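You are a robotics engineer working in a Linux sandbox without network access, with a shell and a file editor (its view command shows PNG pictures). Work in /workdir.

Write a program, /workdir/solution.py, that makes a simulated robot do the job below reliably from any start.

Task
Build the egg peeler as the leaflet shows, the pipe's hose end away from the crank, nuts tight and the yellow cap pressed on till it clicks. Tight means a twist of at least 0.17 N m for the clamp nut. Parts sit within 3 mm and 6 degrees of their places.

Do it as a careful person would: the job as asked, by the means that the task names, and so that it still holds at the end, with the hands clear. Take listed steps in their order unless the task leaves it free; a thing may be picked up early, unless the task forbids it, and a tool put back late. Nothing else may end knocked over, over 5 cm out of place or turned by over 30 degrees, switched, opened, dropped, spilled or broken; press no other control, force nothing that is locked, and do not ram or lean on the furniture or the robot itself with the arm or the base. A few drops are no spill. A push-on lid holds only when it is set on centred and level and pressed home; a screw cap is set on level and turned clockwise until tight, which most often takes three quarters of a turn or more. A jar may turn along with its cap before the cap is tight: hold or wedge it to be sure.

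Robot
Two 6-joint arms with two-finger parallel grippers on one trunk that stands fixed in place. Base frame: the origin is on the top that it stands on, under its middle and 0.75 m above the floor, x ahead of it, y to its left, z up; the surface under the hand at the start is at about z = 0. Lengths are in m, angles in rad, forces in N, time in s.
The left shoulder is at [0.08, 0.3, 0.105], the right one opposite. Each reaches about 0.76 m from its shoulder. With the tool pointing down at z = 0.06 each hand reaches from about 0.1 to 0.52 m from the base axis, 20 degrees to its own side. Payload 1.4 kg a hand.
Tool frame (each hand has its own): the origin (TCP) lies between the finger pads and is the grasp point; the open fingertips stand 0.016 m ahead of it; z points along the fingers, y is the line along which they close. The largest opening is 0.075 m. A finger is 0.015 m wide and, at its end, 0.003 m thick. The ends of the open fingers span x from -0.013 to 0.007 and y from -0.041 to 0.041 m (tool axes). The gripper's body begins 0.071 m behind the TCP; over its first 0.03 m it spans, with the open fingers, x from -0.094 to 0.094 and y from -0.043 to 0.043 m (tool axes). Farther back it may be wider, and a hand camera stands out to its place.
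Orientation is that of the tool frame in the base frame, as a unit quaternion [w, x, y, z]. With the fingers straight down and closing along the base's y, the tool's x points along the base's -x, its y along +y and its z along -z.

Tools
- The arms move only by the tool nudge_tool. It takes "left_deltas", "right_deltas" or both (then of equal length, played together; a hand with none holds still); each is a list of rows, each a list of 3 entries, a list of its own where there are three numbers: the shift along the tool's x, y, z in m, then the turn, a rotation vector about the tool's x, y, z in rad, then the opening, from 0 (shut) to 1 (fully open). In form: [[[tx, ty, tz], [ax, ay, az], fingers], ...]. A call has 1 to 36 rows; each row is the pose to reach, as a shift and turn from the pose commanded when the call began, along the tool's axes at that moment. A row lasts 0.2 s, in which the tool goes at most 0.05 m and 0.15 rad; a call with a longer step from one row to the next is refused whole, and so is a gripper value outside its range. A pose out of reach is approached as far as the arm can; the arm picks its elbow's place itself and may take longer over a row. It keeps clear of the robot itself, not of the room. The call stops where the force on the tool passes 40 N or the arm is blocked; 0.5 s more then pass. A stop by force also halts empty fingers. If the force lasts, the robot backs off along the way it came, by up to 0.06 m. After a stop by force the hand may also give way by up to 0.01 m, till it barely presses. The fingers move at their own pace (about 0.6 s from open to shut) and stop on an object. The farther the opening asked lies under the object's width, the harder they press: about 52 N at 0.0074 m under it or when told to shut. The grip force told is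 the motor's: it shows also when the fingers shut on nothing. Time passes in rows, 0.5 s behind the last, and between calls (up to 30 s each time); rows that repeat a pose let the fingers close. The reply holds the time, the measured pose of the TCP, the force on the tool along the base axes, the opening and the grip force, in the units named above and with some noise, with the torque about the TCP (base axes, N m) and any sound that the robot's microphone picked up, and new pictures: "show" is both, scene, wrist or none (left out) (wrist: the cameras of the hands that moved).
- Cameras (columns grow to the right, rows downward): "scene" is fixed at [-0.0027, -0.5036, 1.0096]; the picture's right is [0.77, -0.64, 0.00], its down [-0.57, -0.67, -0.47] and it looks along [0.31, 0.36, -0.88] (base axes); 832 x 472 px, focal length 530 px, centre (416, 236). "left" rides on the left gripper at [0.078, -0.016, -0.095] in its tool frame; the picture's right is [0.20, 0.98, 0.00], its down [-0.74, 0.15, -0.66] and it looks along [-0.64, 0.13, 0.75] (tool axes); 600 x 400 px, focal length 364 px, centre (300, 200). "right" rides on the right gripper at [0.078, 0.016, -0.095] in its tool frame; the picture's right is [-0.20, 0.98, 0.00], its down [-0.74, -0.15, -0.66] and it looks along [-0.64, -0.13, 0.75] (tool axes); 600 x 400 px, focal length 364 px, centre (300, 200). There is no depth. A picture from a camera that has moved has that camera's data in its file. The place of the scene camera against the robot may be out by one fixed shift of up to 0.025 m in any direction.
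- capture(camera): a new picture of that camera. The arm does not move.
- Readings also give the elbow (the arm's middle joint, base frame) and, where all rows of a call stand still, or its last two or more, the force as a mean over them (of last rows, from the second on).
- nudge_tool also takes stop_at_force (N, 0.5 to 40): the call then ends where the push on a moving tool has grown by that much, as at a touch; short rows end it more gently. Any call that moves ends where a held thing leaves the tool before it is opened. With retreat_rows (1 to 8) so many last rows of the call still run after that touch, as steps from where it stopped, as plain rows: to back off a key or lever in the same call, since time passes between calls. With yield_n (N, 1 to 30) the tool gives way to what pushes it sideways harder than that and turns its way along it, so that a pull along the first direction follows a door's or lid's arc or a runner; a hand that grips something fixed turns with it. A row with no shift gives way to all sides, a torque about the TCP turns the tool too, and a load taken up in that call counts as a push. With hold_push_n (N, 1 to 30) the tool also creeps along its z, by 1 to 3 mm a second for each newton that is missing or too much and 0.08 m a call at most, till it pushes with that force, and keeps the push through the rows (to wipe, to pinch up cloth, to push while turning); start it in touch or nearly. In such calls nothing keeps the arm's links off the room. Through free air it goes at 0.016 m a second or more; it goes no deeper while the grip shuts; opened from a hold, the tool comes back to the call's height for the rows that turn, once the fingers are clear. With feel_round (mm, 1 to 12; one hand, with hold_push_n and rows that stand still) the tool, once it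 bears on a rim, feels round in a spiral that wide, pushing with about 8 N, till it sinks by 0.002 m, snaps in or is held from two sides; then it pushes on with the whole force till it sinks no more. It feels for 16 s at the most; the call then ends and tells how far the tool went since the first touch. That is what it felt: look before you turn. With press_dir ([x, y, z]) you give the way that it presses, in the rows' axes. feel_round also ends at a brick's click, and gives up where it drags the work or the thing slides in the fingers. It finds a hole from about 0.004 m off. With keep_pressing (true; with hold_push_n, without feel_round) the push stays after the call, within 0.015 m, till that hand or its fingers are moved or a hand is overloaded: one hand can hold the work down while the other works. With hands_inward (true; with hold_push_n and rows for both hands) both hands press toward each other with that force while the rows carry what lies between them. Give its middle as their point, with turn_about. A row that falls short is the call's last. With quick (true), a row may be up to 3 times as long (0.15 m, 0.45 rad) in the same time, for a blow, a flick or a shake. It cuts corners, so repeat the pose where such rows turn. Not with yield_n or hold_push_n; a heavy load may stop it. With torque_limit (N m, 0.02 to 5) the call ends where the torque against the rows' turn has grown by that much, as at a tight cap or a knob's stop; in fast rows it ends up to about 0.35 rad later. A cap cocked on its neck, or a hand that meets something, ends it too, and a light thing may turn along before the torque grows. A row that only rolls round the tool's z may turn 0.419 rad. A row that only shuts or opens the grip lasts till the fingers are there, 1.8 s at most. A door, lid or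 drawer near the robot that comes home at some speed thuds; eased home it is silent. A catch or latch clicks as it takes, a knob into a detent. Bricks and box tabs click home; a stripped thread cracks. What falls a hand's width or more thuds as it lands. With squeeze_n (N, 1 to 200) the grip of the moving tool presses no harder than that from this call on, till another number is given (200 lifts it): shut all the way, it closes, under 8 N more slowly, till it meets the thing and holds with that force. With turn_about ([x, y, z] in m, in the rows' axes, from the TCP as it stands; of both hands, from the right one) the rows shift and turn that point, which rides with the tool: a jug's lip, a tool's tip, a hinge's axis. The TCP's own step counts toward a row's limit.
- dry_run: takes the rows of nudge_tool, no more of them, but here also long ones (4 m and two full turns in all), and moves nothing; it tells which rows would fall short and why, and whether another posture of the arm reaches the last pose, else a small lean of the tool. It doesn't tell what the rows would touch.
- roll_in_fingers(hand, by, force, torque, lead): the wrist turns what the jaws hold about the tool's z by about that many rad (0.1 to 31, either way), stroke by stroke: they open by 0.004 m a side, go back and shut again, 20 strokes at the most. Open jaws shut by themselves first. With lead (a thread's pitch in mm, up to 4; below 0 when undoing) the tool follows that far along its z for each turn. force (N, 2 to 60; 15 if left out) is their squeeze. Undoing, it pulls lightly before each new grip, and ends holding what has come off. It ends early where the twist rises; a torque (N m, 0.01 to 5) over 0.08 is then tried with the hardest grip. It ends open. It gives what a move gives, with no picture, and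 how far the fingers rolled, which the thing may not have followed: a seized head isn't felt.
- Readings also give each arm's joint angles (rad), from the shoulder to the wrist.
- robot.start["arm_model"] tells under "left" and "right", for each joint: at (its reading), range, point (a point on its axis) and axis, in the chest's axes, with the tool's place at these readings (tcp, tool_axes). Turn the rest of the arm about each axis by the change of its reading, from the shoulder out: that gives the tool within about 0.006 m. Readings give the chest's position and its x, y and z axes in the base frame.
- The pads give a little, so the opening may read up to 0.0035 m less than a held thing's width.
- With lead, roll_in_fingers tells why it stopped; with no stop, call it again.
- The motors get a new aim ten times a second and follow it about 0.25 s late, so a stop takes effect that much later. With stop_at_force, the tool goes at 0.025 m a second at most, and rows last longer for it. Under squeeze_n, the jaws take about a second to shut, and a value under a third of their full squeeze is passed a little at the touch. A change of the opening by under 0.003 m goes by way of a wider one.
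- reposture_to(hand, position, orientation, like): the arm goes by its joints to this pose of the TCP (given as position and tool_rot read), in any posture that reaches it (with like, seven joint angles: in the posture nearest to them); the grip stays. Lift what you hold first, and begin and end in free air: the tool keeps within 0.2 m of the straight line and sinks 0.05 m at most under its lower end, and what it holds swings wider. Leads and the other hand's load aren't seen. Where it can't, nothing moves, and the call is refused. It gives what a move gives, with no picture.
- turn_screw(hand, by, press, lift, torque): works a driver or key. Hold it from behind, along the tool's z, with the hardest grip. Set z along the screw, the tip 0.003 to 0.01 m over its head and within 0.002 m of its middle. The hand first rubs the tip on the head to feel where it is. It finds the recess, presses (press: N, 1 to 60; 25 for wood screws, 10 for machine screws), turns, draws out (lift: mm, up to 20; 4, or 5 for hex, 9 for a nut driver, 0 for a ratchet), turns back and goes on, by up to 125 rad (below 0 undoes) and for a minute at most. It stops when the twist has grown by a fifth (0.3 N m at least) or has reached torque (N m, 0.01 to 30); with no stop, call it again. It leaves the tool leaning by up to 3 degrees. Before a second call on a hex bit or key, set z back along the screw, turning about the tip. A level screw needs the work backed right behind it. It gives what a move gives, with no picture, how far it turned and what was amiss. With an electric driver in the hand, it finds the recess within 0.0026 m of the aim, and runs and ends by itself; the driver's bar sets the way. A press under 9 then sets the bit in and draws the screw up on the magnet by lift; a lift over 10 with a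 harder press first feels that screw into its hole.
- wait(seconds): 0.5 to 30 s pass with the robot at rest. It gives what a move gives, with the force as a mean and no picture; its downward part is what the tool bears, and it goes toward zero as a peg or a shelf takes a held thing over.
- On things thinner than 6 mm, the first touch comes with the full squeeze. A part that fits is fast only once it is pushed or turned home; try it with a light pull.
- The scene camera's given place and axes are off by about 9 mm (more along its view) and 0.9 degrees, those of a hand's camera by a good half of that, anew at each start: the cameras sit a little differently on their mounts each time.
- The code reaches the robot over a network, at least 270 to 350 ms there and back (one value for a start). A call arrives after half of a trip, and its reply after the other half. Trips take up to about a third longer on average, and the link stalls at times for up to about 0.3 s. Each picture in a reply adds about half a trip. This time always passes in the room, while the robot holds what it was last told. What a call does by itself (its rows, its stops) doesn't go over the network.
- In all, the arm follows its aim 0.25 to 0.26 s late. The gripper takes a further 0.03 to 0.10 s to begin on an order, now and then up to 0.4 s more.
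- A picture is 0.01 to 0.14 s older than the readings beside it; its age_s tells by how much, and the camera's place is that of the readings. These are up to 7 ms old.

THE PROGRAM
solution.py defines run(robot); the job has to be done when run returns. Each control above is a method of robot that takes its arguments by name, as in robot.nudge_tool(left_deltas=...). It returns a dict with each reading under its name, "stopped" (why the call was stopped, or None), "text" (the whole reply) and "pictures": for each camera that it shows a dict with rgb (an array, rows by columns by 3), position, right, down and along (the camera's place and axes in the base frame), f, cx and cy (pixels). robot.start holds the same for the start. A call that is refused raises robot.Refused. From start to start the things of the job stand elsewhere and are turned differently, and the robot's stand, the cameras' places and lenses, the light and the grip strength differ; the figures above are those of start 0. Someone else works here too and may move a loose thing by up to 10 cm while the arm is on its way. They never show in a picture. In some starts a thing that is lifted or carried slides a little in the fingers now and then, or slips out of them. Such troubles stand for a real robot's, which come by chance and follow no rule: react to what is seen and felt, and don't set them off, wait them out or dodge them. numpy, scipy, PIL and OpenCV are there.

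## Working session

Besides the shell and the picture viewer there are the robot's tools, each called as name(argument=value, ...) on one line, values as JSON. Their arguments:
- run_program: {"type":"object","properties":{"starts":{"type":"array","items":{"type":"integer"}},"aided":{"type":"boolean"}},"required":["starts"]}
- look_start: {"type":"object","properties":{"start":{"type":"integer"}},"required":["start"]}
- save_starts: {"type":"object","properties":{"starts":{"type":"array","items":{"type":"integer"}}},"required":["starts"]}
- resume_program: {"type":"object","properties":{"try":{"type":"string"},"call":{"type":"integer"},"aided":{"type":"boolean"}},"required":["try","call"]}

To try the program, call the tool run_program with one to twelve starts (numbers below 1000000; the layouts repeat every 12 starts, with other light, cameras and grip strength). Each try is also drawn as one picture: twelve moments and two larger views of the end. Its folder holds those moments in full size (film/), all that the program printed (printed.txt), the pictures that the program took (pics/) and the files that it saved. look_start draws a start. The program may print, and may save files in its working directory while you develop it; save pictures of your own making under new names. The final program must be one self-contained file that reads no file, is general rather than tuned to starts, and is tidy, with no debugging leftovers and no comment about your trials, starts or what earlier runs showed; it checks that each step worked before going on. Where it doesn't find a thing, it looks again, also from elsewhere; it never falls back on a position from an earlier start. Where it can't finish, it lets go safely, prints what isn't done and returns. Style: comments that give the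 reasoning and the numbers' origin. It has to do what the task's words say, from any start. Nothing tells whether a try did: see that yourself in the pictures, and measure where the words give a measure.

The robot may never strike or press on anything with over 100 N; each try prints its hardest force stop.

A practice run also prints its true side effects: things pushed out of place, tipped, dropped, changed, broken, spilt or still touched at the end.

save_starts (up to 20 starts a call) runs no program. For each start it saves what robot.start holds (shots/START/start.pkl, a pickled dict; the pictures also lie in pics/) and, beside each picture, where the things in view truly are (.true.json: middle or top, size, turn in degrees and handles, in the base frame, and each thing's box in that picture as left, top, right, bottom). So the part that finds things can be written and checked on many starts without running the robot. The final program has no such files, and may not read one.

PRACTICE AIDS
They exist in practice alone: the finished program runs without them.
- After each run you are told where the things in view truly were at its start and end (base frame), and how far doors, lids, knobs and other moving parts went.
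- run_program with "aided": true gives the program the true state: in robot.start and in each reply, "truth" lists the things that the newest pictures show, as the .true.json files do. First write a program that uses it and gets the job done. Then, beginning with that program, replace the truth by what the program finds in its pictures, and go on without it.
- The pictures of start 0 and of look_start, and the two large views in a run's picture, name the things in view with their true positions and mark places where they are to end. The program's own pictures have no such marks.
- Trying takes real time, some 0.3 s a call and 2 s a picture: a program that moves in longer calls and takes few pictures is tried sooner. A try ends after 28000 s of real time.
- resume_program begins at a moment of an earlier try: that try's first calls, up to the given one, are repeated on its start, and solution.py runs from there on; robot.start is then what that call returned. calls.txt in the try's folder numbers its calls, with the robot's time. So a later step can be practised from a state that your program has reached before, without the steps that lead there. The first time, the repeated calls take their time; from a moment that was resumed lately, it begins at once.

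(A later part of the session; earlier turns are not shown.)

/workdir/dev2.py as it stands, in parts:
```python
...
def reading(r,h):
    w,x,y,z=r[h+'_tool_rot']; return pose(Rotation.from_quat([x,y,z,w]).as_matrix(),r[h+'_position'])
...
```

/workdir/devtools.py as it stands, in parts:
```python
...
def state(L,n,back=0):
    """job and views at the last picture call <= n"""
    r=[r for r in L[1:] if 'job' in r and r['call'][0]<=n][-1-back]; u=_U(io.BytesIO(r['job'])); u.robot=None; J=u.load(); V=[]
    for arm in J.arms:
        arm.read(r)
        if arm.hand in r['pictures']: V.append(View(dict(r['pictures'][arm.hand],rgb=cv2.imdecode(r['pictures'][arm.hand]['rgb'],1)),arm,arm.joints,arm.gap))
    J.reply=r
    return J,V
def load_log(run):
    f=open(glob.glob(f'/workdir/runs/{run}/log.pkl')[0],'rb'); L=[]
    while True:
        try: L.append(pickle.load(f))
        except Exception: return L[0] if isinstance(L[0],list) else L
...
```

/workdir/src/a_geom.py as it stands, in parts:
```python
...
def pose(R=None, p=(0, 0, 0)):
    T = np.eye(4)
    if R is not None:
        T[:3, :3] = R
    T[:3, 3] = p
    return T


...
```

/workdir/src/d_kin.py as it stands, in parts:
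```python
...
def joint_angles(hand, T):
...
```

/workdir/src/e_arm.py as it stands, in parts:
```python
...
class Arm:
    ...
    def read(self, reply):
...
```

View /workdir/v/a.png

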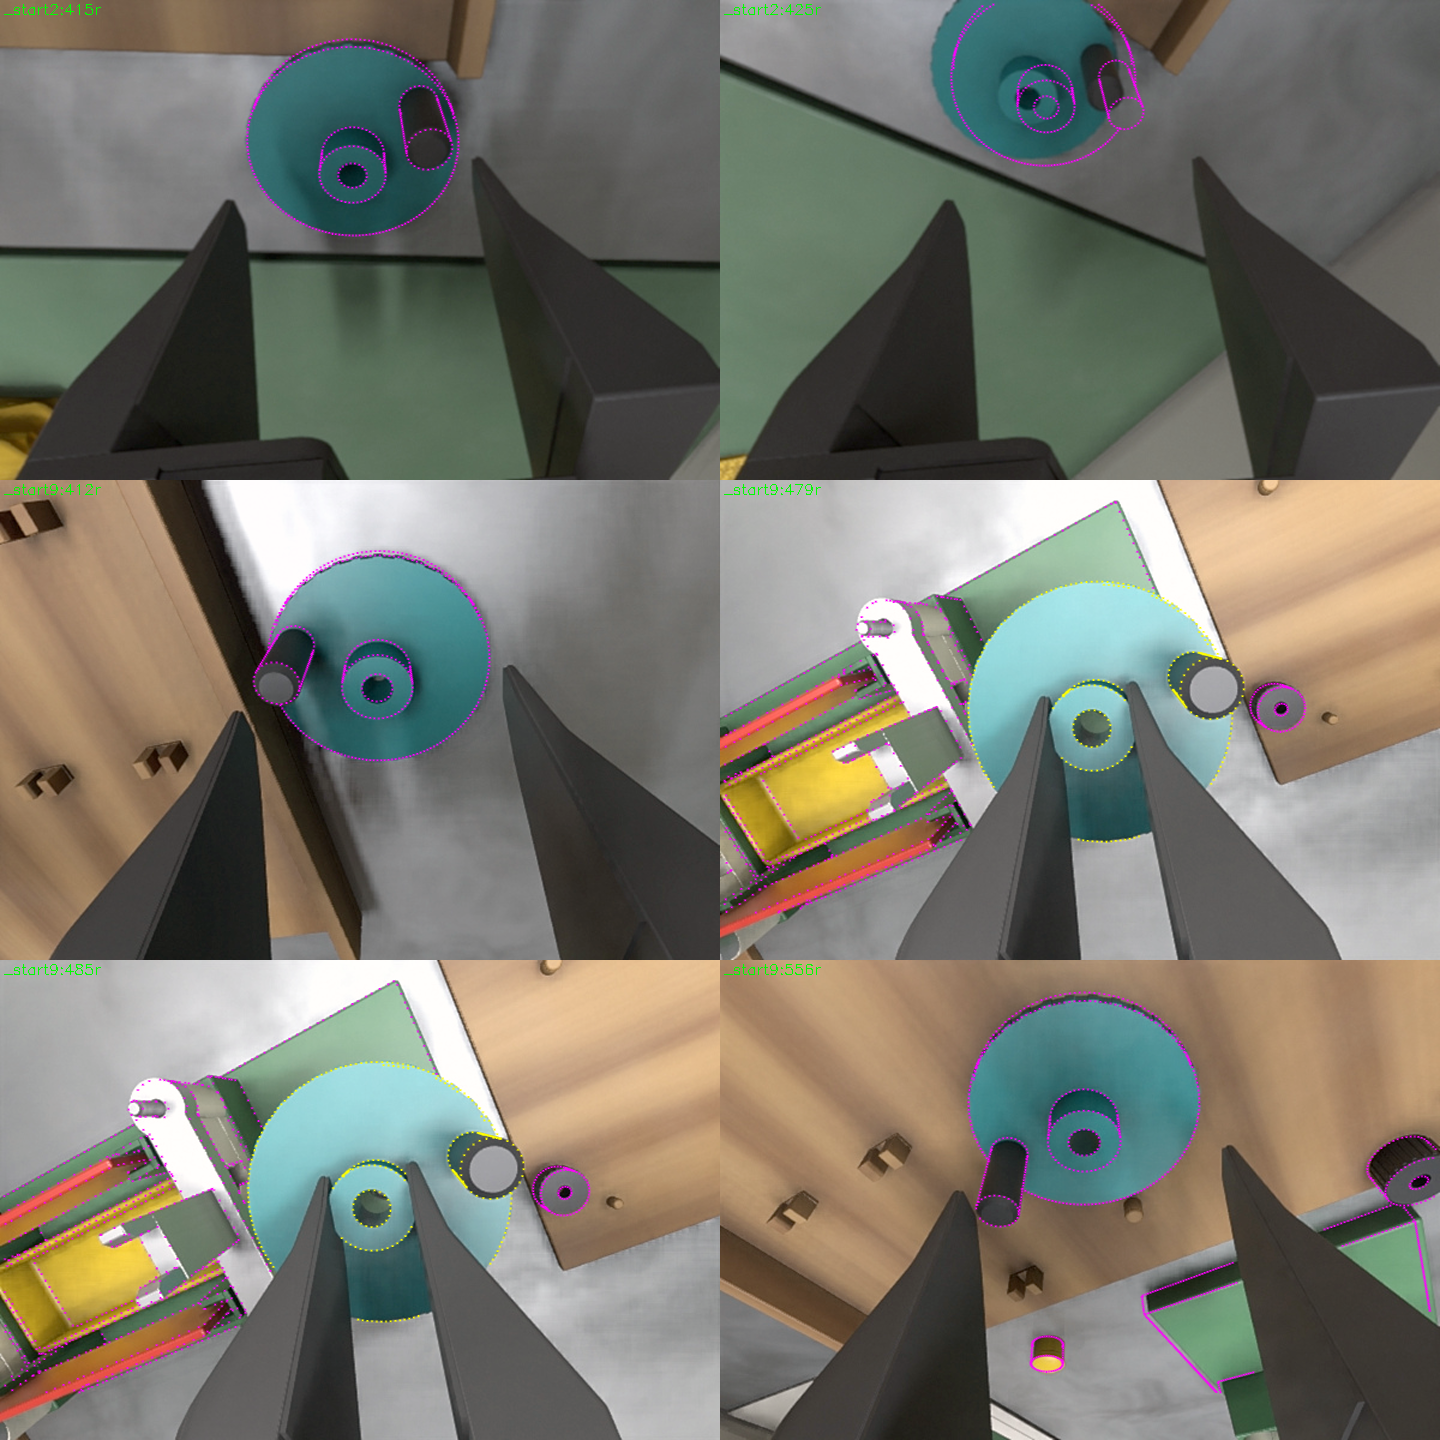

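```bash
cd /workdir; cat > t46.py <<'E'
from devtools import *
run,hand,a,b=sys.argv[1],sys.argv[2],int(sys.argv[3]),int(sys.argv[4])
L=load_log(run); J,_=state(L,a); arm=[x for x in J.arms if x.hand==hand][0]
np.set_printoptions(precision=2,suppress=True,linewidth=200)
prev=None
for r,nx in zip(L[1:],L[2:]):
    n=r['call'][0]
    if a<=n<=b and hand+'_position' in r and r['call'][1]!='dry_run':
        arm.read(r); aim=nx['aims'][hand]; qa=joint_angles(hand,aim)
        print(n,'rows',r['call'][2].get(hand+'_deltas',(0,))[0],'lead',(qa-arm.joints)/DEG,'mm',(aim[:3,3]-arm.reading[:3,3])/MM,'moved',(arm.joints-prev)/DEG if prev is not None else '', 'F',arm.force)
        prev=arm.joints
print(arm.joints)
E
python t46.py 026_start9 right 476 493; python t46.py 026_start9 right 465 473
```

```text
476 rows 36 lead [ 0.21 -0.18  0.85 -0.5   0.98 -0.09] mm [ 0.6  -1.24 -0.79] moved  F [1.3 2.4 0.4]
477 rows 1 lead [ 0.2  -0.11  0.68 -0.32  0.9  -0.13] mm [ 0.5  -1.14 -0.59] moved [ 0.01 -0.07  0.17 -0.18  0.08  0.04] F [-0.2 -0.4 -0.3]
478 rows 4 lead [ 0.11 -0.31  1.32 -1.07  1.03  0.13] mm [ 0.99 -2.06 -2.02] moved [ 0.83  0.76  5.74 -5.69  0.58  1.49] F [-0.2  0.4  0.6]
479 rows 1 lead [ 0.12 -0.18  1.17 -0.87  1.05  0.11] mm [ 0.99 -2.06 -2.02] moved [-0.01 -0.13  0.15 -0.2  -0.02  0.02] F [-0.1 -0.1  0.5]
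480 rows 3 lead [-0.   -0.27  1.43 -1.07  1.02 -0.02] mm [ 1.35 -2.82 -2.69] moved [ 0.28  0.18  0.59 -0.36  0.76  0.2 ] F [ 0.1  0.2 -0.7]
481 rows 3 lead [-0.09 -0.38  1.22 -0.91  0.98 -0.15] mm [ 1.74 -2.79 -1.35] moved [ 0.02  0.06  0.33 -0.25  0.02  0.06] F [ 1.1 -1.1  0. ]
482 rows 3 lead [-0.13 -0.43  1.12 -0.84  0.96 -0.21] mm [ 1.94 -2.76 -0.68] moved [0. 0. 0. 0. 0. 0.] F [ 0.2  0.7 -1.2]
483 rows 3 lead [-0.12 -0.47  1.1  -0.93  0.93 -0.24] mm [ 1.94 -2.35 -0.44] moved [-0.03  0.01 -0.03  0.12  0.02 -0.  ] F [ 0.5 -0.6 -0.7]
484 rows 4 lead [-0.13 -0.12  1.5  -1.23  0.65 -0.35] mm [ 1.35 -2.54 -4.54] moved [ 0.09  0.09  0.15 -0.6  -0.2   0.23] F [ 0.4 -0.2 -1.5]
485 rows 1 lead [-0.17 -0.05  1.36 -1.08  0.56 -0.31] mm [ 1.35 -2.54 -4.54] moved [ 0.03 -0.08  0.14 -0.14  0.09 -0.04] F [ 0.4 -0.1 -0.5]
486 rows 3 lead [-0.14 -0.13  1.19 -0.93  0.62 -0.26] mm [ 1.4  -2.41 -3.25] moved [-0.14  0.17 -0.16  0.14 -0.07 -0.05] F [ 0.7 -0.9 -1.2]
487 rows 34 lead [ 0.11  0.14  0.49 -0.38  0.84  0.11] mm [ 0.95 -0.86 -1.04] moved [-0.16 -0.31  0.76 -0.52 -0.22 -0.3 ] F [-0.4 -2.1 -1. ]
488 rows 4 lead [-0.04  0.39  0.95 -0.96  0.53  0.02] mm [ 1.09 -1.   -4.94] moved [ 0.19 -0.03  0.41 -0.48  0.31  0.16] F [0.9 0.5 0. ]
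489 rows 1 lead [-0.05  0.42  0.83 -0.8   0.47  0.01] mm [ 0.99 -1.   -4.74] moved [ 0.01 -0.04  0.12 -0.16  0.07  0.01] F [ 1.2 -0.3  1.3]
490 rows 3 lead [-0.18  0.09  0.93 -1.02  0.38 -0.2 ] mm [ 1.54 -1.1  -3.67] moved [ 0.04  0.42 -0.47  0.55  0.14  0.28] F [0.4 3.4 0.4]
491 rows 34 lead [-0.11  0.04  0.78 -0.83  0.15 -0.03] mm [ 0.69 -0.86 -3.26] moved [ 0.02  0.01  0.2  -0.16  0.24 -0.08] F [ 0.4 -0.5 -0.5]
492 rows 3 lead [-0.09  0.16  1.29 -1.47  0.15 -0.12] mm [ 0.65 -0.64 -6.02] moved [ 0.01  0.02 -0.03  0.05 -0.    0.14] F [ 0.6 -0.6 -0.1]
493 rows 1 lead [-0.11  0.24  1.17 -1.32  0.12 -0.13] mm [ 0.65 -0.64 -6.02] moved [ 0.01 -0.08  0.12 -0.15  0.03  0.02] F [ 1.3 -0.9  0.4]
[ 1.27  0.14  1.84  1.15  0.54 -1.66]
465 rows 4 lead [-0.28  0.35  0.2  -0.29  0.53 -0.21] mm [ 0.01 -2.38 -3.14] moved  F [-0.3  0.3  0.5]
466 rows 3 lead [-0.38  0.45  0.04 -0.15  0.6  -0.27] mm [ 0.4  -2.99 -3.1 ] moved [ 0.06 -0.01  0.02 -0.03 -0.02 -0.01] F [-1.  -0.4  0.9]
467 rows 3 lead [-0.48  0.63 -0.07 -0.14  0.33 -0.9 ] mm [ 0.5  -2.7  -2.79] moved [ 0.05 -0.13  0.03  0.07  0.31  0.6 ] F [-0.4 -0.5 -0.5]
468 rows 5 lead [-0.51  0.47  0.07 -0.32  0.41 -0.82] mm [ 0.45 -3.03 -2.8 ] moved [-0.02  3.06  2.65 -5.47 -0.22 -0.39] F [ 0.4  0.2 -0.2]
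469 rows 3 lead [-0.53  0.26  0.29 -0.46  0.47 -0.61] mm [ 0.12 -3.29 -2.9 ] moved [ 0.01  0.14 -0.15  0.05 -0.02 -0.16] F [-0.6 -0.3  0.9]
470 rows 3 lead [-0.41  0.11  0.05 -0.22  0.52 -0.36] mm [ 0.86 -2.93 -1.55] moved [-0.14  0.04  0.35 -0.31 -0.02 -0.15] F [ 0.1  0.4 -0.2]
471 rows 3 lead [-0.44  0.14 -0.16 -0.02  0.51 -0.51] mm [ 1.33 -3.05 -0.88] moved [ 0.1  -0.1   0.09 -0.08  0.03  0.28] F [0.3 0.6 0.9]
472 rows 3 lead [-0.59  0.2  -0.23  0.07  0.49 -0.74] mm [ 1.47 -3.61 -0.84] moved [ 0.13 -0.05 -0.04  0.02  0.02  0.15] F [ 0.1  0.4 -0.2]
473 rows 1 lead [-0.51  0.13 -0.19 -0.    0.59 -0.64] mm [ 1.57 -3.51 -0.84] moved [-0.08  0.07 -0.03  0.08 -0.1  -0.1 ] F [ 0.2  0.1 -0.2]
[-0.03 -0.06  2.48  0.59 -0.48  1.91]
```

```bash
cd /workdir; cat > t47.py <<'E'
from devtools import *
np.set_printoptions(precision=2,suppress=True,linewidth=200)
for run in sys.argv[1:]:
  L=load_log(run); J,_=state(L,50)
  for arm in J.arms:
    hand=arm.hand; rec=[]
    for r,nx in zip(L[1:],L[2:]):
        if r['call'][1]=='reposture_to' and r['call'][2]['hand']==hand: rec.append(('R',r['call'][0]))
        elif r['call'][1]=='nudge_tool':
            if (r.get('stopped') and hand+'_deltas' in r['call'][2]) or any(k.startswith(hand+' hand out') for k in r): rec.append(('S',r['call'][0]))
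            elif r['call'][2].get(hand+'_deltas',(0,))[0]>=6:
                arm.read(r); rec.append((r['call'][0],nx['aims'][hand],arm.reading,arm.joints))
    seg=[]
    def flush():
        if len(seg)<4: return
        A=np.array([s[1] for s in seg]); R=np.array([s[2] for s in seg]); q=np.array([s[3] for s in seg])
        def res(x): return ((joint_angles(hand,pose(rot(x[3:]*DEG),x[:3]*MM)@A)-q)/DEG)
        from scipy.optimize import least_squares
        w=np.array([1,1,1,.5,.5,.5])
        x=least_squares(lambda x:np.nan_to_num(res(x)*w).ravel(),np.zeros(6),loss='soft_l1',f_scale=0.2).x
        print('  ',hand,seg[0][0],seg[-1][0],len(seg),'W',x,'rms before',np.sqrt(np.nanmedian(res(0*x)**2,0)),'after',np.sqrt(np.nanmedian(res(x)**2,0)))
    for s in rec:
        if isinstance(s[0],str): flush(); seg=[]; print('  ',s,end='')
        else:
            seg.append(s)
            if len(seg)==25: flush(); seg=[]
    flush()
E
python t47.py 026_start9 026_start7 | cut -c1-230
```

```text
   left 1 72 25 W [-0.98 -0.32  0.78 -0.18  0.15 -0.07] rms before [0.22 0.24 0.25 0.21 0.2  0.15] after [0.19 0.15 0.25 0.19 0.13 0.2 ]
   left 81 153 8 W [-0.27  0.47  0.33 -0.05 -0.01 -0.13] rms before [0.09 0.14 0.19 0.21 0.05 0.06] after [0.09 0.18 0.19 0.19 0.05 0.11]
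   ('S', 158)   ('R', 162)   ('S', 166)   ('R', 170)   ('S', 180)   ('S', 181)   ('R', 185)   ('S', 189)   ('R', 193)   ('S', 204)   ('R', 207)   left 213 224 4 W [ 1.37 -0.61  0.16 -0.13 -0.16 -0.01] rms before [0.03 0.48 0.7  0.
   ('S', 226)   ('R', 230)   ('S', 234)   ('R', 238)   left 248 640 25 W [ 0.08  0.25  2.1  -0.02  0.05  0.02] rms before [0.12 0.27 0.53 0.45 0.17 0.12] after [0.09 0.26 0.15 0.2  0.16 0.11]
   left 642 739 17 W [-0.08  1.86  1.86  0.02 -0.05 -0.11] rms before [0.13 0.32 0.4  0.52 0.11 0.21] after [0.05 0.23 0.21 0.2  0.11 0.12]
   right 1 150 25 W [-0.44  0.03 -0.13 -0.12  0.08 -0.03] rms before [0.15 0.21 0.22 0.18 0.18 0.2 ] after [0.14 0.21 0.19 0.12 0.15 0.18]
   right 152 409 25 W [ 0.46  3.1   3.65  0.36  0.01 -0.11] rms before [0.19 0.32 0.57 0.45 0.17 0.17] after [0.12 0.25 0.17 0.18 0.1  0.21]
   right 419 605 25 W [-2.21  1.79  4.19  0.23  0.36  0.  ] rms before [0.18 0.19 0.49 0.58 0.32 0.28] after [0.09 0.14 0.1  0.18 0.24 0.14]
   right 607 737 5 W [ 0.44  2.86  3.79  0.32 -0.02 -0.09] rms before [0.15 0.07 0.73 0.65 0.08 0.12] after [0.04 0.02 0.11 0.27 0.28 0.12]
   left 1 72 25 W [-0.65 -0.42  0.04 -0.03  0.09  0.02] rms before [0.12 0.17 0.2  0.12 0.13 0.16] after [0.1  0.12 0.14 0.15 0.17 0.14]
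   left 74 192 25 W [ 1.27 -0.66 -0.83 -0.06 -0.19 -0.  ] rms before [0.08 0.19 0.24 0.28 0.12 0.15] after [0.08 0.21 0.2  0.17 0.15 0.13]
   left 194 389 25 W [-0.32  0.73 -0.64  0.2   0.08  0.02] rms before [0.1  0.29 0.19 0.21 0.11 0.14] after [0.1  0.31 0.2  0.23 0.14 0.12]
   left 391 588 25 W [ 1.53 -1.13 -0.46 -0.07 -0.24 -0.04] rms before [0.2  0.17 0.14 0.2  0.13 0.24] after [0.2  0.18 0.1  0.21 0.1  0.17]
   left 591 741 17 W [ 0.03 -3.79  3.24 -0.04  0.08  0.02] rms before [0.85 0.23 0.73 0.16 0.04 1.05] after [0.15 0.09 0.19 0.15 0.05 0.26]
   right 1 407 25 W [-0.45 -0.1  -0.33 -0.07  0.09 -0.  ] rms before [0.15 0.21 0.17 0.14 0.19 0.11] after [0.13 0.16 0.14 0.11 0.15 0.13]
   right 409 739 8 W [-0.12 -1.22 -0.67 -0.17 -0.07  0.01] rms before [0.07 0.3  0.24 0.22 0.26 0.1 ] after [0.05 0.26 0.34 0.19 0.19 0.11]
```

```bash
cd /workdir; awk '$1>=128 && $1<=156' runs/026_start9/notes.txt | cut -c1-150; python t46.py 026_start9 right 132 153 | cut -c1-200; python - <<'E'
from devtools import *
L=load_log('026_start9')
for r in L[1:]:
    if r['call'][0] in (162,): print(r['call'],r['text'][:700], r['t'])
    if r['call'][0] in (161,): print(r['t'])
E
```

```text
129 382   load 0.60 0.64 [0.6 -0.1 -1.9 -0.0 1.6 0.2]
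131 385   frame 0.69 0.52 [0.7 0.5 0.4 -0.1 -0.3 0.1]
133 388   load 0.66 0.64 [-0.0 0.0 -0.7 -0.2 -0.4 0.0]
133 388   frame 0.69 0.25 [0.5 -1.0 0.3 0.0 -0.1 -0.0]
137 394   off [-0.6 0.2 -2.6 -0.5 0.1 -0.0]
138 396   load 0.61 0.63 [0.0 -0.0 -0.1 -0.1 -0.1 0.0]
138 396   frame 0.74 0.28 [-0.1 0.1 -0.5 -0.0 -0.0 0.0]
142 402   off [-0.1 -0.1 -1.7 -0.3 0.1 -0.1]
146 409  down [-0.5 -0.8 2.1 -0.0 0.1 0.1] [1.0 1.9 4.0] 
147 410   load 0.57 0.63 [0.6 0.1 -0.8 -0.1 1.1 0.5]
151 416   frame 0.74 0.24 [0.5 -0.4 -0.3 -0.1 -0.1 -0.1]
151 416  seated bearing clamp 0.71 0.72 [0.5 -0.6 0.7 -0.4 -1.3 0.5]
155 432  see bearing clamp left 0.60 0.22 [0.8 -0.6 0.3 -1.4 -0.3 1.3]
155 432 PICK bearing clamp left 3.54 [119.7 -196.8 21.5] [4.1 -0.0 17.8] [-2.9 -6.2 -7.3] False
132 rows 6 lead [-0.13 -0.35  0.43 -0.27  0.03 -0.27] mm [ 0.48 -1.32  0.35] moved  F [1.  2.3 1.4]
133 rows 1 lead [-0.14 -0.26  0.23 -0.07  0.02 -0.3 ] mm [ 0.48 -1.42  0.65] moved [ 0.01 -0.09  0.2  -0.2   0.01  0.03] F [-0.3  0.  -0.4]
134 rows 3 lead [-0.2  -0.5   0.33 -0.4  -0.1  -0.27] mm [ 1.   -0.65  1.81] moved [-0.21  0.19  0.43  0.07 -0.01 -0.24] F [-0.7 -1.6 -0.6]
135 rows 3 lead [-0.23 -0.62  0.38 -0.56 -0.16 -0.25] mm [ 1.26 -0.26  2.4 ] moved [0. 0. 0. 0. 0. 0.] F [ 0.  -1.3 -1. ]
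136 rows 3 lead [-0.27 -0.71  0.2  -0.28 -0.23 -0.36] mm [ 0.99 -0.87  3.69] moved [ 0.02  0.02  0.2  -0.37  0.04  0.11] F [ 0.3  1.2 -1. ]
137 rows 3 lead [-0.31 -0.74  0.1  -0.22 -0.33 -0.33] mm [ 1.05 -0.78  4.34] moved [ 0.02 -0.01  0.01  0.08  0.06 -0.08] F [ 0.  -0.2 -1. ]
138 rows 1 lead [-0.28 -0.56 -0.16  0.03 -0.25 -0.33] mm [ 1.05 -0.78  4.34] moved [-0.03 -0.18  0.26 -0.25 -0.07  0.01] F [ 0.4  0.7 -0.7]
139 rows 3 lead [-0.25 -0.53 -0.12 -0.04 -0.26 -0.29] mm [ 0.95 -0.49  3.93] moved [ 0.03  0.19 -0.32  0.3   0.07 -0.01] F [-0.3  0.7 -1.5]
140 rows 3 lead [-0.24 -0.51 -0.1  -0.07 -0.27 -0.27] mm [ 0.9  -0.35  3.73] moved [0. 0. 0. 0. 0. 0.] F [-0.5 -0.8 -0.8]
141 rows 3 lead [-0.23 -0.5  -0.06 -0.11 -0.27 -0.26] mm [ 0.88 -0.27  3.52] moved [ 0.    0.   -0.03  0.02  0.    0.  ] F [-0.7 -0.6 -0.9]
142 rows 3 lead [-0.18 -0.52 -0.02 -0.14 -0.28 -0.32] mm [ 0.56 -0.14  3.42] moved [-0.05  0.01 -0.02  0.01  0.    0.07] F [-0.9  0.3 -1.5]
143 rows 5 lead [-0.06 -0.21 -0.04 -0.06 -0.13 -0.07] mm [0.2  0.25 1.56] moved [ 0.01 -0.22  2.05 -1.84 -0.01 -0.11] F [-0.3  0.3 -0.6]
144 rows 4 lead [ 0.01 -0.28 -0.27  0.25 -0.12  0.  ] mm [-0.37  0.19  2.96] moved [-0.05 -0.04  2.11 -2.08 -0.01 -0.05] F [ 0.7  1.3 -0.1]
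145 rows 3 lead [-0.03 -0.31 -0.31  0.16 -0.08  0.05] mm [0.22 0.52 3.38] moved [ 0.04  0.01  0.45 -0.3  -0.03 -0.05] F [1.1 1.7 0. ]
146 rows 6 lead [ 0.04  0.21  0.62 -0.81  0.1   0.18] mm [ 0.44  0.84 -4.02] moved [-0.04 -0.55  1.84 -1.76 -0.17 -0.1 ] F [1.  1.9 4. ]
147 rows 1 lead [ 0.04  0.34  0.43 -0.62  0.08  0.17] mm [ 0.44  0.84 -4.02] moved [ 0.   -0.13  0.2  -0.19  0.01  0.01] F [0.9 1.7 3.6]
148 rows 3 lead [ 0.03 -0.1   0.18 -0.2   0.02  0.04] mm [-0.1  0.2 -0.1] moved [-0.03  0.1  -0.18  0.2  -0.02 -0.04] F [0.3 1.2 0.8]
149 rows 1 lead [ 0.05 -0.07 -0.13 -0.   -0.04  0.05] mm [-0.1  0.8  1.1] moved [-0.02 -0.03  0.31 -0.19  0.06 -0.01] F [ 0.6  0.5 -1. ]
150 rows 7 lead [-0.07  0.12 -0.54  0.25  0.01 -0.1 ] mm [0.92 0.43 1.69] moved [-0.03  0.69 -9.73  9.19 -0.03 -0.  ] F [ 0.5 -0.9 -0.2]
151 rows 1 lead [-0.04  0.41 -0.97  0.67  0.07 -0.05] mm [0.82 0.43 1.69] moved [-0.03 -0.29  0.43 -0.42 -0.06 -0.06] F [-1.  -1.2  0.3]
152 rows 24 lead [ 0.27  0.38 -0.41  0.14  0.19  0.07] mm [ 1.19 -0.63  0.47] moved [-115.58  -40.53   20.83   -1.04  -18.31  -53.18] F [0.2 0.1 0. ]
153 rows 0 lead [ 0.29  0.39 -0.41  0.13  0.2   0.09] mm [ 1.29 -0.63  0.47] moved [-0.02 -0.01  0.01  0.   -0.01 -0.02] F [ 1.3 -0.8 -1. ]
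[-1.01 -0.31  1.61  1.3  -0.   -0.  ]
445.7
(162, 'reposture_to', {'hand': 'left', 'position': [0.10747970739611787, -0.20298199120480473, 0.12542145783794384], 'orientation': [0.14582106704592984, 0.2567835396044024, 0.932511406847404, -0.20789638355030693], 'like': [1.445, 0.56, 0.0, 1.162, 0.911, 1.672, 0.873]}) t: 446.8
left_position: [0.1074, -0.2032, 0.1253]
left_tool_rot: [0.145, 0.258, 0.932, -0.211]
left_contact_force: [0.5, -1.5, 0.6]
left_wrist_torque: [-0.01, -0.02, 0.01]
left_finger_gap: 0.075
left_gripper_force: 0.1
left_joint angles: [1.443, 0.559, 0.0, 1.164, 0.909, 1.674, 0.878]
left_elbow: [0.0803, 0.1378, 0.3304]
right_position: [0.1927, -0.5082, 0.2514]
right_tool_rot: [0.236, 0.463, 0.845, -0.128]
right_contact_force: [0.3, 0.0, 0.4]
right_wrist_torque: [0.0, 0.01, -0.01]
right_finger_gap: 0.0133
right_gripper_force: 0.1
right_joint angles: [-1.005, -0.305, 0.0, 1.606, 1.299, 1.567, -0.002]
right_elbow: [0.032, -0.2511, 0.3582]
chest position: [-0.0, -0.0, 0.1049]
chest axes: [[1.0 446.8
```

```bash
cd /workdir; cat >> t46.py <<'E'
for r,nx in zip(L[1:],L[2:]):
    n=r['call'][0]
    if a<=n<=b and hand+'_position' in r and r['call'][1]!='dry_run' and len(sys.argv)>5:
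        arm.read(r); qa=joint_angles(hand,nx['aims'][hand]); print(n,np.round(qa,3),'read',np.round(arm.joints,3),np.round(joint_angles(hand,arm.tool),3),r[hand+'_joint angles'])
E
sed -i 's/precision=2,suppress/precision=3,suppress/' t46.py; python t46.py 026_start9 right 132 145 j | tail -14 | cut -c1-230; python t46.py 026_start7 left 575 596 | cut -c1-200;  awk '$1>=575 && $1<=596' runs/026_start7/notes.txt | cut -c1-150
```

```text
132 [1.016 0.4   1.282 1.272 0.319 0.931] read [1.019 0.406 1.275 1.276 0.319 0.936] [1.037 0.388 1.307 1.242 0.315 0.977] [1.019, 0.407, 0.0, 1.274, 1.276, 1.89, 0.937]
133 [1.016 0.4   1.282 1.272 0.319 0.931] read [1.019 0.405 1.278 1.273 0.319 0.936] [1.037 0.386 1.31  1.239 0.316 0.977] [1.019, 0.407, 0.0, 1.274, 1.276, 1.89, 0.937]
134 [1.012 0.399 1.291 1.267 0.317 0.928] read [1.015 0.408 1.286 1.274 0.319 0.932] [1.033 0.389 1.318 1.24  0.315 0.973] [1.016, 0.407, 0.0, 1.288, 1.271, 1.89, 0.934]
135 [1.011 0.397 1.292 1.264 0.316 0.928] read [1.015 0.408 1.286 1.274 0.319 0.932] [1.033 0.389 1.318 1.24  0.315 0.973] [1.016, 0.407, 0.0, 1.288, 1.271, 1.89, 0.934]
136 [1.011 0.396 1.293 1.263 0.316 0.928] read [1.016 0.408 1.289 1.268 0.32  0.934] [1.034 0.39  1.321 1.233 0.316 0.975] [1.016, 0.407, 0.0, 1.292, 1.265, 1.89, 0.934]
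137 [1.011 0.395 1.291 1.265 0.315 0.927] read [1.016 0.408 1.289 1.269 0.321 0.933] [1.034 0.39  1.321 1.235 0.317 0.973] [1.016, 0.407, 0.0, 1.292, 1.267, 1.89, 0.934]
138 [1.011 0.395 1.291 1.265 0.315 0.927] read [1.015 0.405 1.294 1.265 0.319 0.933] [1.034 0.387 1.326 1.231 0.316 0.973] [1.016, 0.407, 0.0, 1.292, 1.267, 1.89, 0.934]
139 [1.012 0.399 1.286 1.269 0.316 0.928] read [1.016 0.408 1.288 1.27  0.321 0.933] [1.034 0.39  1.321 1.236 0.317 0.973] [1.016, 0.407, 0.0, 1.292, 1.267, 1.89, 0.932]
140 [1.012 0.4   1.287 1.269 0.316 0.928] read [1.016 0.408 1.288 1.27  0.321 0.933] [1.034 0.39  1.321 1.236 0.317 0.973] [1.016, 0.407, 0.0, 1.292, 1.267, 1.89, 0.934]
141 [1.012 0.4   1.287 1.268 0.316 0.928] read [1.016 0.409 1.288 1.27  0.321 0.933] [1.034 0.39  1.32  1.236 0.317 0.973] [1.016, 0.407, 0.0, 1.292, 1.267, 1.89, 0.934]
142 [1.012 0.4   1.287 1.268 0.316 0.928] read [1.015 0.409 1.288 1.27  0.321 0.934] [1.033 0.39  1.32  1.236 0.317 0.975] [1.014, 0.407, 0.0, 1.292, 1.267, 1.89, 0.932]
143 [1.014 0.401 1.322 1.237 0.318 0.931] read [1.015 0.405 1.323 1.238 0.321 0.932] [1.033 0.386 1.355 1.204 0.317 0.972] [1.014, 0.407, 0.0, 1.321, 1.239, 1.89, 0.932]
144 [1.015 0.399 1.355 1.206 0.318 0.931] read [1.014 0.404 1.36  1.202 0.32  0.931] [1.032 0.386 1.392 1.168 0.317 0.971] [1.014, 0.405, 0.0, 1.358, 1.204, 1.89, 0.93]
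145 [1.015 0.399 1.362 1.2   0.318 0.931] read [1.015 0.404 1.368 1.197 0.32  0.93 ] [1.032 0.386 1.4   1.163 0.316 0.97 ] [1.014, 0.405, 0.0, 1.368, 1.197, 1.89, 0.93]
575 rows 3 lead [ 0.493 -0.165  0.656 -0.34  -0.134  0.481] mm [-0.542  2.155 -2.622] moved  F [ 0.5  0.7 -0.1]
576 rows 3 lead [ 0.58  -0.02   1.196 -0.841 -0.124  0.512] mm [-0.682  2.462 -5.424] moved [-0.087 -0.091  0.108 -0.201 -0.01  -0.032] F [0.9 1.3 3.4]
577 rows 3 lead [ 0.59   0.174  1.731 -1.398 -0.1    0.553] mm [-0.821  2.469 -8.326] moved [-0.011 -0.13   0.106 -0.149 -0.023 -0.042] F [0.3 1.7 5.6]
578 rows 3 lead [ 0.459  0.787  1.867 -1.641 -0.35   0.515] mm [ -0.561   2.576 -11.229] moved [ 0.131 -0.54   0.501 -0.466  0.249  0.037] F [-0.5  2.1  6. ]
579 rows 3 lead [ 0.19   0.953  2.258 -2.138 -0.754  0.339] mm [ -0.701   2.683 -14.132] moved [ 0.268 -0.083  0.241 -0.217  0.405  0.176] F [0.2 3.5 9.1]
580 rows 3 lead [ 0.257  0.926  1.929 -1.474 -1.706  0.302] mm [ -1.242   5.39  -14.335] moved [-0.067  0.118  0.955 -1.381  0.952  0.037] F [0.  2.5 7.7]
581 rows 3 lead [ 0.369  0.247  1.582  0.323 -1.362  0.555] mm [ -6.682   6.097 -10.338] moved [-0.113  0.78   0.969 -2.519 -0.343 -0.254] F [0.8 0.2 2. ]
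582 rows 3 lead [ 0.319  0.409  1.746  0.236 -1.568  0.391] mm [ -7.023   6.504 -11.941] moved [ 0.05  -0.051  0.451 -0.639  0.206  0.163] F [1.4 1.4 4.9]
583 rows 3 lead [ 0.303  0.526  2.306 -0.429 -1.583  0.454] mm [ -7.164   6.511 -14.745] moved [ 0.015  0.003  0.051 -0.065  0.015 -0.063] F [-0.5  2.   8.6]
584 rows 3 lead [ 0.212  1.062  2.491 -0.725 -1.766  0.45 ] mm [ -7.106   6.618 -17.549] moved [ 0.091 -0.406  0.42  -0.44   0.183  0.004] F [-0.8  3.6  9.5]
585 rows 3 lead [ 0.171  1.252  2.971 -1.295 -1.85   0.507] mm [ -7.348   6.725 -20.353] moved [ 0.04  -0.049  0.12  -0.17   0.084 -0.058] F [-0.2  5.6 14.6]
586 rows 3 lead [-0.114  1.427  3.37  -1.901 -2.179  0.391] mm [ -7.49    6.533 -23.158] moved [ 0.285 -0.025  0.196 -0.138  0.329  0.116] F [ 0.2  6.1 13.2]
587 rows 5 lead [ 0.467  0.243  0.113  0.039 -0.364  0.799] mm [ 0.2  2.5 -2. ] moved [-0.467 -0.243 -0.113 -0.039  0.364 -0.799] F [-0.9  0.5 -0.6]
588 rows 7 lead [ 0.533 -0.298  0.472  0.031  0.048  0.497] mm [-1.027  2.041 -1.193] moved [-0.529 -0.104 -9.315  9.218 -0.05  -0.491] F [-0.8  0.4 -1.5]
589 rows 3 lead [ 0.678 -0.399  0.635 -0.209 -0.089  0.599] mm [-0.4  2.8 -1.8] moved [-0.678  0.399 -0.635  0.209  0.089 -0.599] F [-0.6  0.  -0.5]
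590 rows 1 lead [ 0.657 -0.312  0.671 -0.156 -0.045  0.7  ] mm [-0.8  2.7 -2.2] moved [ 0.021 -0.087 -0.036 -0.053 -0.044 -0.101] F [-0.5  0.8 -0.2]
591 rows 7 lead [ 0.562 -0.252  0.26   0.282 -0.131  0.702] mm [-1.061  2.652 -0.731] moved [ -0.554   1.337 -10.148   8.529   0.129  -0.692] F [-0.4  0.3  0.1]
592 rows 4 lead [ 0.735 -0.386  0.85  -0.339 -0.078  0.629] mm [-0.683  2.893 -2.715] moved [ 1.367 -0.669  8.474 -3.955 -2.589  2.453] F [ 0.   0.5 -0.2]
593 rows 1 lead [ 0.703 -0.398  0.841 -0.339 -0.121  0.583] mm [-0.683  2.893 -2.715] moved [ 0.032  0.012  0.008 -0.     0.044  0.046] F [ 0.2 -0.6  0.2]
594 rows 5 lead [ 0.812 -0.244  0.994 -0.712 -0.173  0.57 ] mm [ 0.271  3.175 -3.94 ] moved [ 0.221 -0.427  5.569 -5.069 -0.041  0.224] F [0.7 0.  0.4]
595 rows 3 lead [ 0.583 -0.211  0.873 -0.497 -0.247  0.309] mm [-0.361  2.714 -3.646] moved [ 0.283  0.045  0.197 -0.402  0.049  0.254] F [ 0.4 -1.1 -1.4]
596 rows 3 lead [ 0.613 -0.26   0.857 -0.347 -0.282  0.162] mm [-0.666  2.979 -3.498] moved [-0.144  0.065 -0.044 -0.043 -0.003  0.016] F [ 1.5 -0.2 -0.1]
[-0.211 -0.31   2.161  1.279  0.354 -1.635]
575 1248   press [0.5 0.7 -0.1] [0.5 -2.1 -2.1 -0.1 0.0 -0.0] 
576 1249   press [0.9 1.3 3.4] [0.6 -2.4 -2.3 -0.1 -0.1 -0.1] 
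577 1250   press [0.3 1.7 5.6] [0.7 -2.4 -2.4 -0.2 -0.3 -0.1] 
578 1252   press [-0.5 2.1 6.0] [0.4 -2.5 -2.6 -0.5 -0.7 0.0] 
579 1253   press [0.2 3.5 9.1] [0.5 -2.6 -2.7 -0.9 -0.8 0.1] 
580 1255   press [0.0 2.5 7.7] [1.0 -5.3 -5.5 -1.9 -0.9 -0.0] 
581 1256   press [0.8 0.2 2.0] [6.4 -6.0 -12.5 -1.7 -1.6 0.1] 
582 1258   press [1.4 1.4 4.9] [6.8 -6.4 -13.9 -2.0 -1.8 -0.0] 
583 1259   press [-0.5 2.0 8.6] [6.9 -6.4 -14.1 -2.0 -1.8 0.1] 
584 1261   press [-0.8 3.6 9.5] [6.8 -6.5 -14.4 -2.3 -2.2 0.1] 
585 1262   press [-0.2 5.6 14.6] [7.0 -6.7 -14.6 -2.4 -2.3 0.2] 
586 1264   press [0.2 6.1 13.2] [7.1 -6.5 -14.8 -2.7 -2.2 0.4] 
588 1268 TROUBLE the cap has not clicked
593 1275   frame 0.65 0.57 [0.2 0.2 -0.1 0.0 -0.0 0.1]
```

```bash
cd /workdir; python t46.py 026_start7 left 535 576 | sed 's/moved.*F/F/' | cut -c1-200;  awk '$1>=535 && $1<=576' runs/026_start7/notes.txt | cut -c1-150
```

```text
535 rows 3 lead [-0.203  1.405  2.379 -2.177 -1.279  0.156] mm [ -1.621   2.806 -16.972] F [-0.1  4.5 11.6]
536 rows 3 lead [-0.263  1.735  2.732 -2.594 -1.486  0.15 ] mm [ -1.662   3.113 -19.875] F [-0.5  5.  12.5]
537 rows 3 lead [-0.214  0.55   1.495  0.411 -1.908  0.234] mm [ -7.603   5.521 -11.879] F [0.7 2.4 4.3]
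538 rows 3 lead [-0.082  1.084  1.812  0.027 -1.766  0.452] mm [ -7.544   5.628 -14.683] F [0.6 2.8 7.4]
539 rows 3 lead [-0.053  1.206  2.376 -0.648 -1.765  0.483] mm [ -7.585   5.735 -17.487] F [ 1.3  3.7 10.3]
540 rows 3 lead [-0.134  1.463  2.803 -1.184 -1.922  0.347] mm [ -7.627   5.843 -20.391] F [-0.1  5.2 12.5]
541 rows 3 lead [-0.08   1.676  3.283 -1.776 -1.972  0.347] mm [ -7.569   6.15  -23.195] F [ 0.3  6.5 15. ]
542 rows 5 lead [ 0.642 -0.263  0.465 -0.067 -0.153  0.751] mm [-0.6  2.8 -1.6] F [0.8 1.4 1. ]
543 rows 7 lead [ 0.581 -0.06   0.101  0.198  0.037  0.627] mm [-0.128  2.041 -0.293] F [-0.4  0.3 -1.1]
544 rows 3 lead [ 0.394 -0.075  0.298 -0.033 -0.129  0.437] mm [-0.2  1.8 -1.4] F [-0.4  0.9  0.1]
545 rows 1 lead [ 0.394 -0.074  0.275 -0.011 -0.129  0.437] mm [-0.2  1.8 -1.3] F [-0.6 -0.1  0.3]
546 rows 7 lead [ 0.34  -0.067  0.136  0.278  0.055  0.571] mm [-1.058  1.351 -0.43 ] F [-0.6  1.1 -0.3]
547 rows 4 lead [ 0.695 -0.245  0.791 -0.089 -0.273  1.016] mm [-1.563  3.407 -3.253] F [ 0.  -1.3  0.6]
548 rows 1 lead [ 0.622 -0.268  0.768 -0.075 -0.373  0.863] mm [-1.563  3.407 -3.253] F [ 0.1 -0.1  0.2]
549 rows 5 lead [ 0.533 -0.104  0.481 -0.07  -0.272  0.778] mm [-0.836  2.666 -2.286] F [ 0.6 -1.   0.7]
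550 rows 3 lead [ 0.489  0.153  0.722 -0.166 -0.157  0.647] mm [-1.422  2.376 -3.97 ] F [0.5 0.8 1.2]
551 rows 3 lead [ 0.409  0.101  0.526 -0.198 -0.129  0.594] mm [-0.759  1.884 -2.872] F [-1.3  1.   1.3]
552 rows 3 lead [ 0.484  0.15   1.162 -0.869 -0.113  0.594] mm [-0.697  2.091 -5.774] F [1.1 0.8 4.6]
553 rows 3 lead [ 0.468  0.214  1.774 -1.537 -0.128  0.656] mm [-0.834  2.099 -8.676] F [1.1 2.6 6.6]
554 rows 3 lead [ 0.233  0.526  2.077 -1.925 -0.493  0.465] mm [ -0.872   2.207 -11.578] F [0.4 3.8 7.3]
555 rows 3 lead [ 0.198  1.353  1.986 -1.782 -0.696  0.594] mm [ -1.01    2.614 -14.081] F [-0.6  4.5 10.1]
556 rows 3 lead [-0.057  1.467  2.363 -2.201 -1.276  0.352] mm [ -1.249   3.222 -17.084] F [-0.9  5.2 10.8]
557 rows 3 lead [ 0.18   1.27   1.804 -0.815 -2.281  0.469] mm [ -3.187   6.93  -15.987] F [-0.5  3.4  7.8]
558 rows 3 lead [ 0.086  0.639  1.357  0.71  -2.06   0.457] mm [ -7.426   6.938 -11.891] F [0.8 1.  4.7]
559 rows 3 lead [ 0.109  0.728  1.943  0.045 -2.059  0.481] mm [ -7.565   7.046 -14.695] F [0.3 2.  8.9]
560 rows 3 lead [ 0.216  0.965  2.468 -0.585 -1.946  0.699] mm [ -7.605   7.153 -17.499] F [0.  3.1 9.6]
561 rows 3 lead [ 0.15   1.448  2.79  -1.1   -2.081  0.441] mm [ -7.145   7.162 -20.603] F [ 0.9  5.2 12.2]
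562 rows 3 lead [ 0.142  1.757  3.219 -1.71  -2.145  0.626] mm [ -7.085   7.27  -23.507] F [ 0.1  5.7 13.9]
563 rows 5 lead [ 0.088  0.089  0.153 -0.038 -0.389  0.219] mm [-0.2  1.3 -1.7] F [-0.3  0.7 -0.1]
564 rows 7 lead [ 0.637 -0.315  0.51  -0.197  0.083  0.634] mm [-0.226  2.14  -1.193] F [ 0.5 -0.3 -0.1]
565 rows 3 lead [ 0.295  0.057  0.254  0.01  -0.11   0.363] mm [-0.3  1.4 -1.6] F [ 0.9  0.2 -0.2]
566 rows 1 lead [ 0.31   0.011  0.261  0.055 -0.108  0.38 ] mm [-0.5  1.5 -1.5] F [-0.9 -0.6  0.5]
567 rows 7 lead [ 0.636 -0.074  0.51   0.003  0.075  0.721] mm [-0.457  2.25  -2.031] F [ 0.  -0.1 -0.4]
568 rows 4 lead [ 0.796  0.007  0.612 -0.262 -0.131  0.728] mm [ 0.291  3.018 -2.964] F [ 1.4 -0.2  1.3]
569 rows 1 lead [ 0.86  -0.077  0.656 -0.14  -0.156  0.723] mm [-0.209  3.418 -2.964] F [ 0.9 -0.8  0.4]
570 rows 5 lead [ 0.907  0.132  0.582 -0.016 -0.165  0.884] mm [-0.554  3.652 -3.289] F [-0.2  0.   0.5]
571 rows 3 lead [ 0.788 -0.041  0.546  0.02  -0.142  0.845] mm [-0.899  3.25  -2.549] F [ 0.3 -0.3  0.3]
572 rows 3 lead [ 0.803 -0.066  0.463 -0.084 -0.138  0.964] mm [-0.259  3.149 -2.087] F [ 0.6  0.  -0.2]
573 rows 3 lead [ 0.739 -0.123  0.429 -0.126 -0.137  0.948] mm [-0.141  2.903 -1.758] F [0.2 0.8 0.4]
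574 rows 3 lead [ 0.518 -0.204  0.618 -0.087 -0.111  0.537] mm [-1.303  2.348 -2.321] F [-0.1  0.   0.9]
575 rows 3 lead [ 0.493 -0.165  0.656 -0.34  -0.134  0.481] mm [-0.542  2.155 -2.622] F [ 0.5  0.7 -0.1]
576 rows 3 lead [ 0.58  -0.02   1.196 -0.841 -0.124  0.512] mm [-0.682  2.462 -5.424] F [0.9 1.3 3.4]
[-0.216 -0.309  2.196  1.24   0.354 -1.642]
535 1185   press [-0.1 4.5 11.6] [1.3 -2.8 -2.9 -1.6 -1.2 0.3] 
536 1186   press [-0.5 5.0 12.5] [1.3 -3.1 -3.0 -1.8 -1.5 0.4] 
537 1188   press [0.7 2.4 4.3] [7.3 -5.5 -14.0 -2.3 -1.9 0.4] 
538 1189   press [0.6 2.8 7.4] [7.2 -5.6 -14.2 -2.3 -2.3 0.4] 
539 1191   press [1.3 3.7 10.3] [7.2 -5.7 -14.4 -2.3 -2.3 0.4] 
540 1192   press [-0.1 5.2 12.5] [7.2 -5.8 -14.5 -2.5 -2.5 0.4] 
541 1194   press [0.3 6.5 15.0] [7.1 -6.1 -14.7 -2.5 -2.6 0.3] 
543 1198 TROUBLE the cap has not clicked
548 1205   frame 0.67 0.58 [0.1 0.0 -0.0 0.0 -0.0 0.0]
550 1209   press [0.5 0.8 1.2] [1.3 -2.3 2.2 -0.3 -0.4 0.1] 
551 1210   press [-1.3 1.0 1.3] [0.7 -1.8 -1.9 -0.2 -0.2 0.1] 
552 1212   press [1.1 0.8 4.6] [0.6 -2.0 -2.0 -0.2 -0.2 0.1] 
553 1213   press [1.1 2.6 6.6] [0.7 -2.0 -2.1 -0.2 -0.2 0.1] 
554 1215   press [0.4 3.8 7.3] [0.7 -2.2 -2.2 -0.6 -0.4 0.2] 
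555 1216   press [-0.6 4.5 10.1] [0.8 -2.6 -2.7 -1.0 -1.2 0.3] 
556 1218   press [-0.9 5.2 10.8] [1.0 -3.2 -2.8 -1.6 -1.2 0.4] 
557 1219   press [-0.5 3.4 7.8] [2.9 -6.8 -6.9 -2.6 -1.6 0.2] 
558 1220   press [0.8 1.0 4.7] [7.2 -6.9 -14.0 -2.5 -2.0 0.3] 
559 1222   press [0.3 2.0 8.9] [7.3 -7.0 -14.2 -2.5 -2.0 0.3] 
560 1223   press [0.0 3.1 9.6] [7.3 -7.1 -14.4 -2.4 -2.1 0.4] 
561 1225   press [0.9 5.2 12.2] [6.8 -7.1 -14.3 -2.6 -2.5 0.2] 
562 1226   press [0.1 5.7 13.9] [6.7 -7.2 -14.4 -2.7 -2.5 0.4] 
564 1230 TROUBLE the cap has not clicked
569 1238   frame 0.65 0.57 [0.0 -0.5 0.1 -0.0 0.0 -0.1]
574 1246   press [-0.1 0.0 0.9] [1.3 -2.3 0.6 -0.1 -0.1 -0.0] 
575 1248   press [0.5 0.7 -0.1] [0.5 -2.1 -2.1 -0.1 0.0 -0.0] 
576 1249   press [0.9 1.3 3.4] [0.6 -2.4 -2.3 -0.1 -0.1 -0.1] 
```

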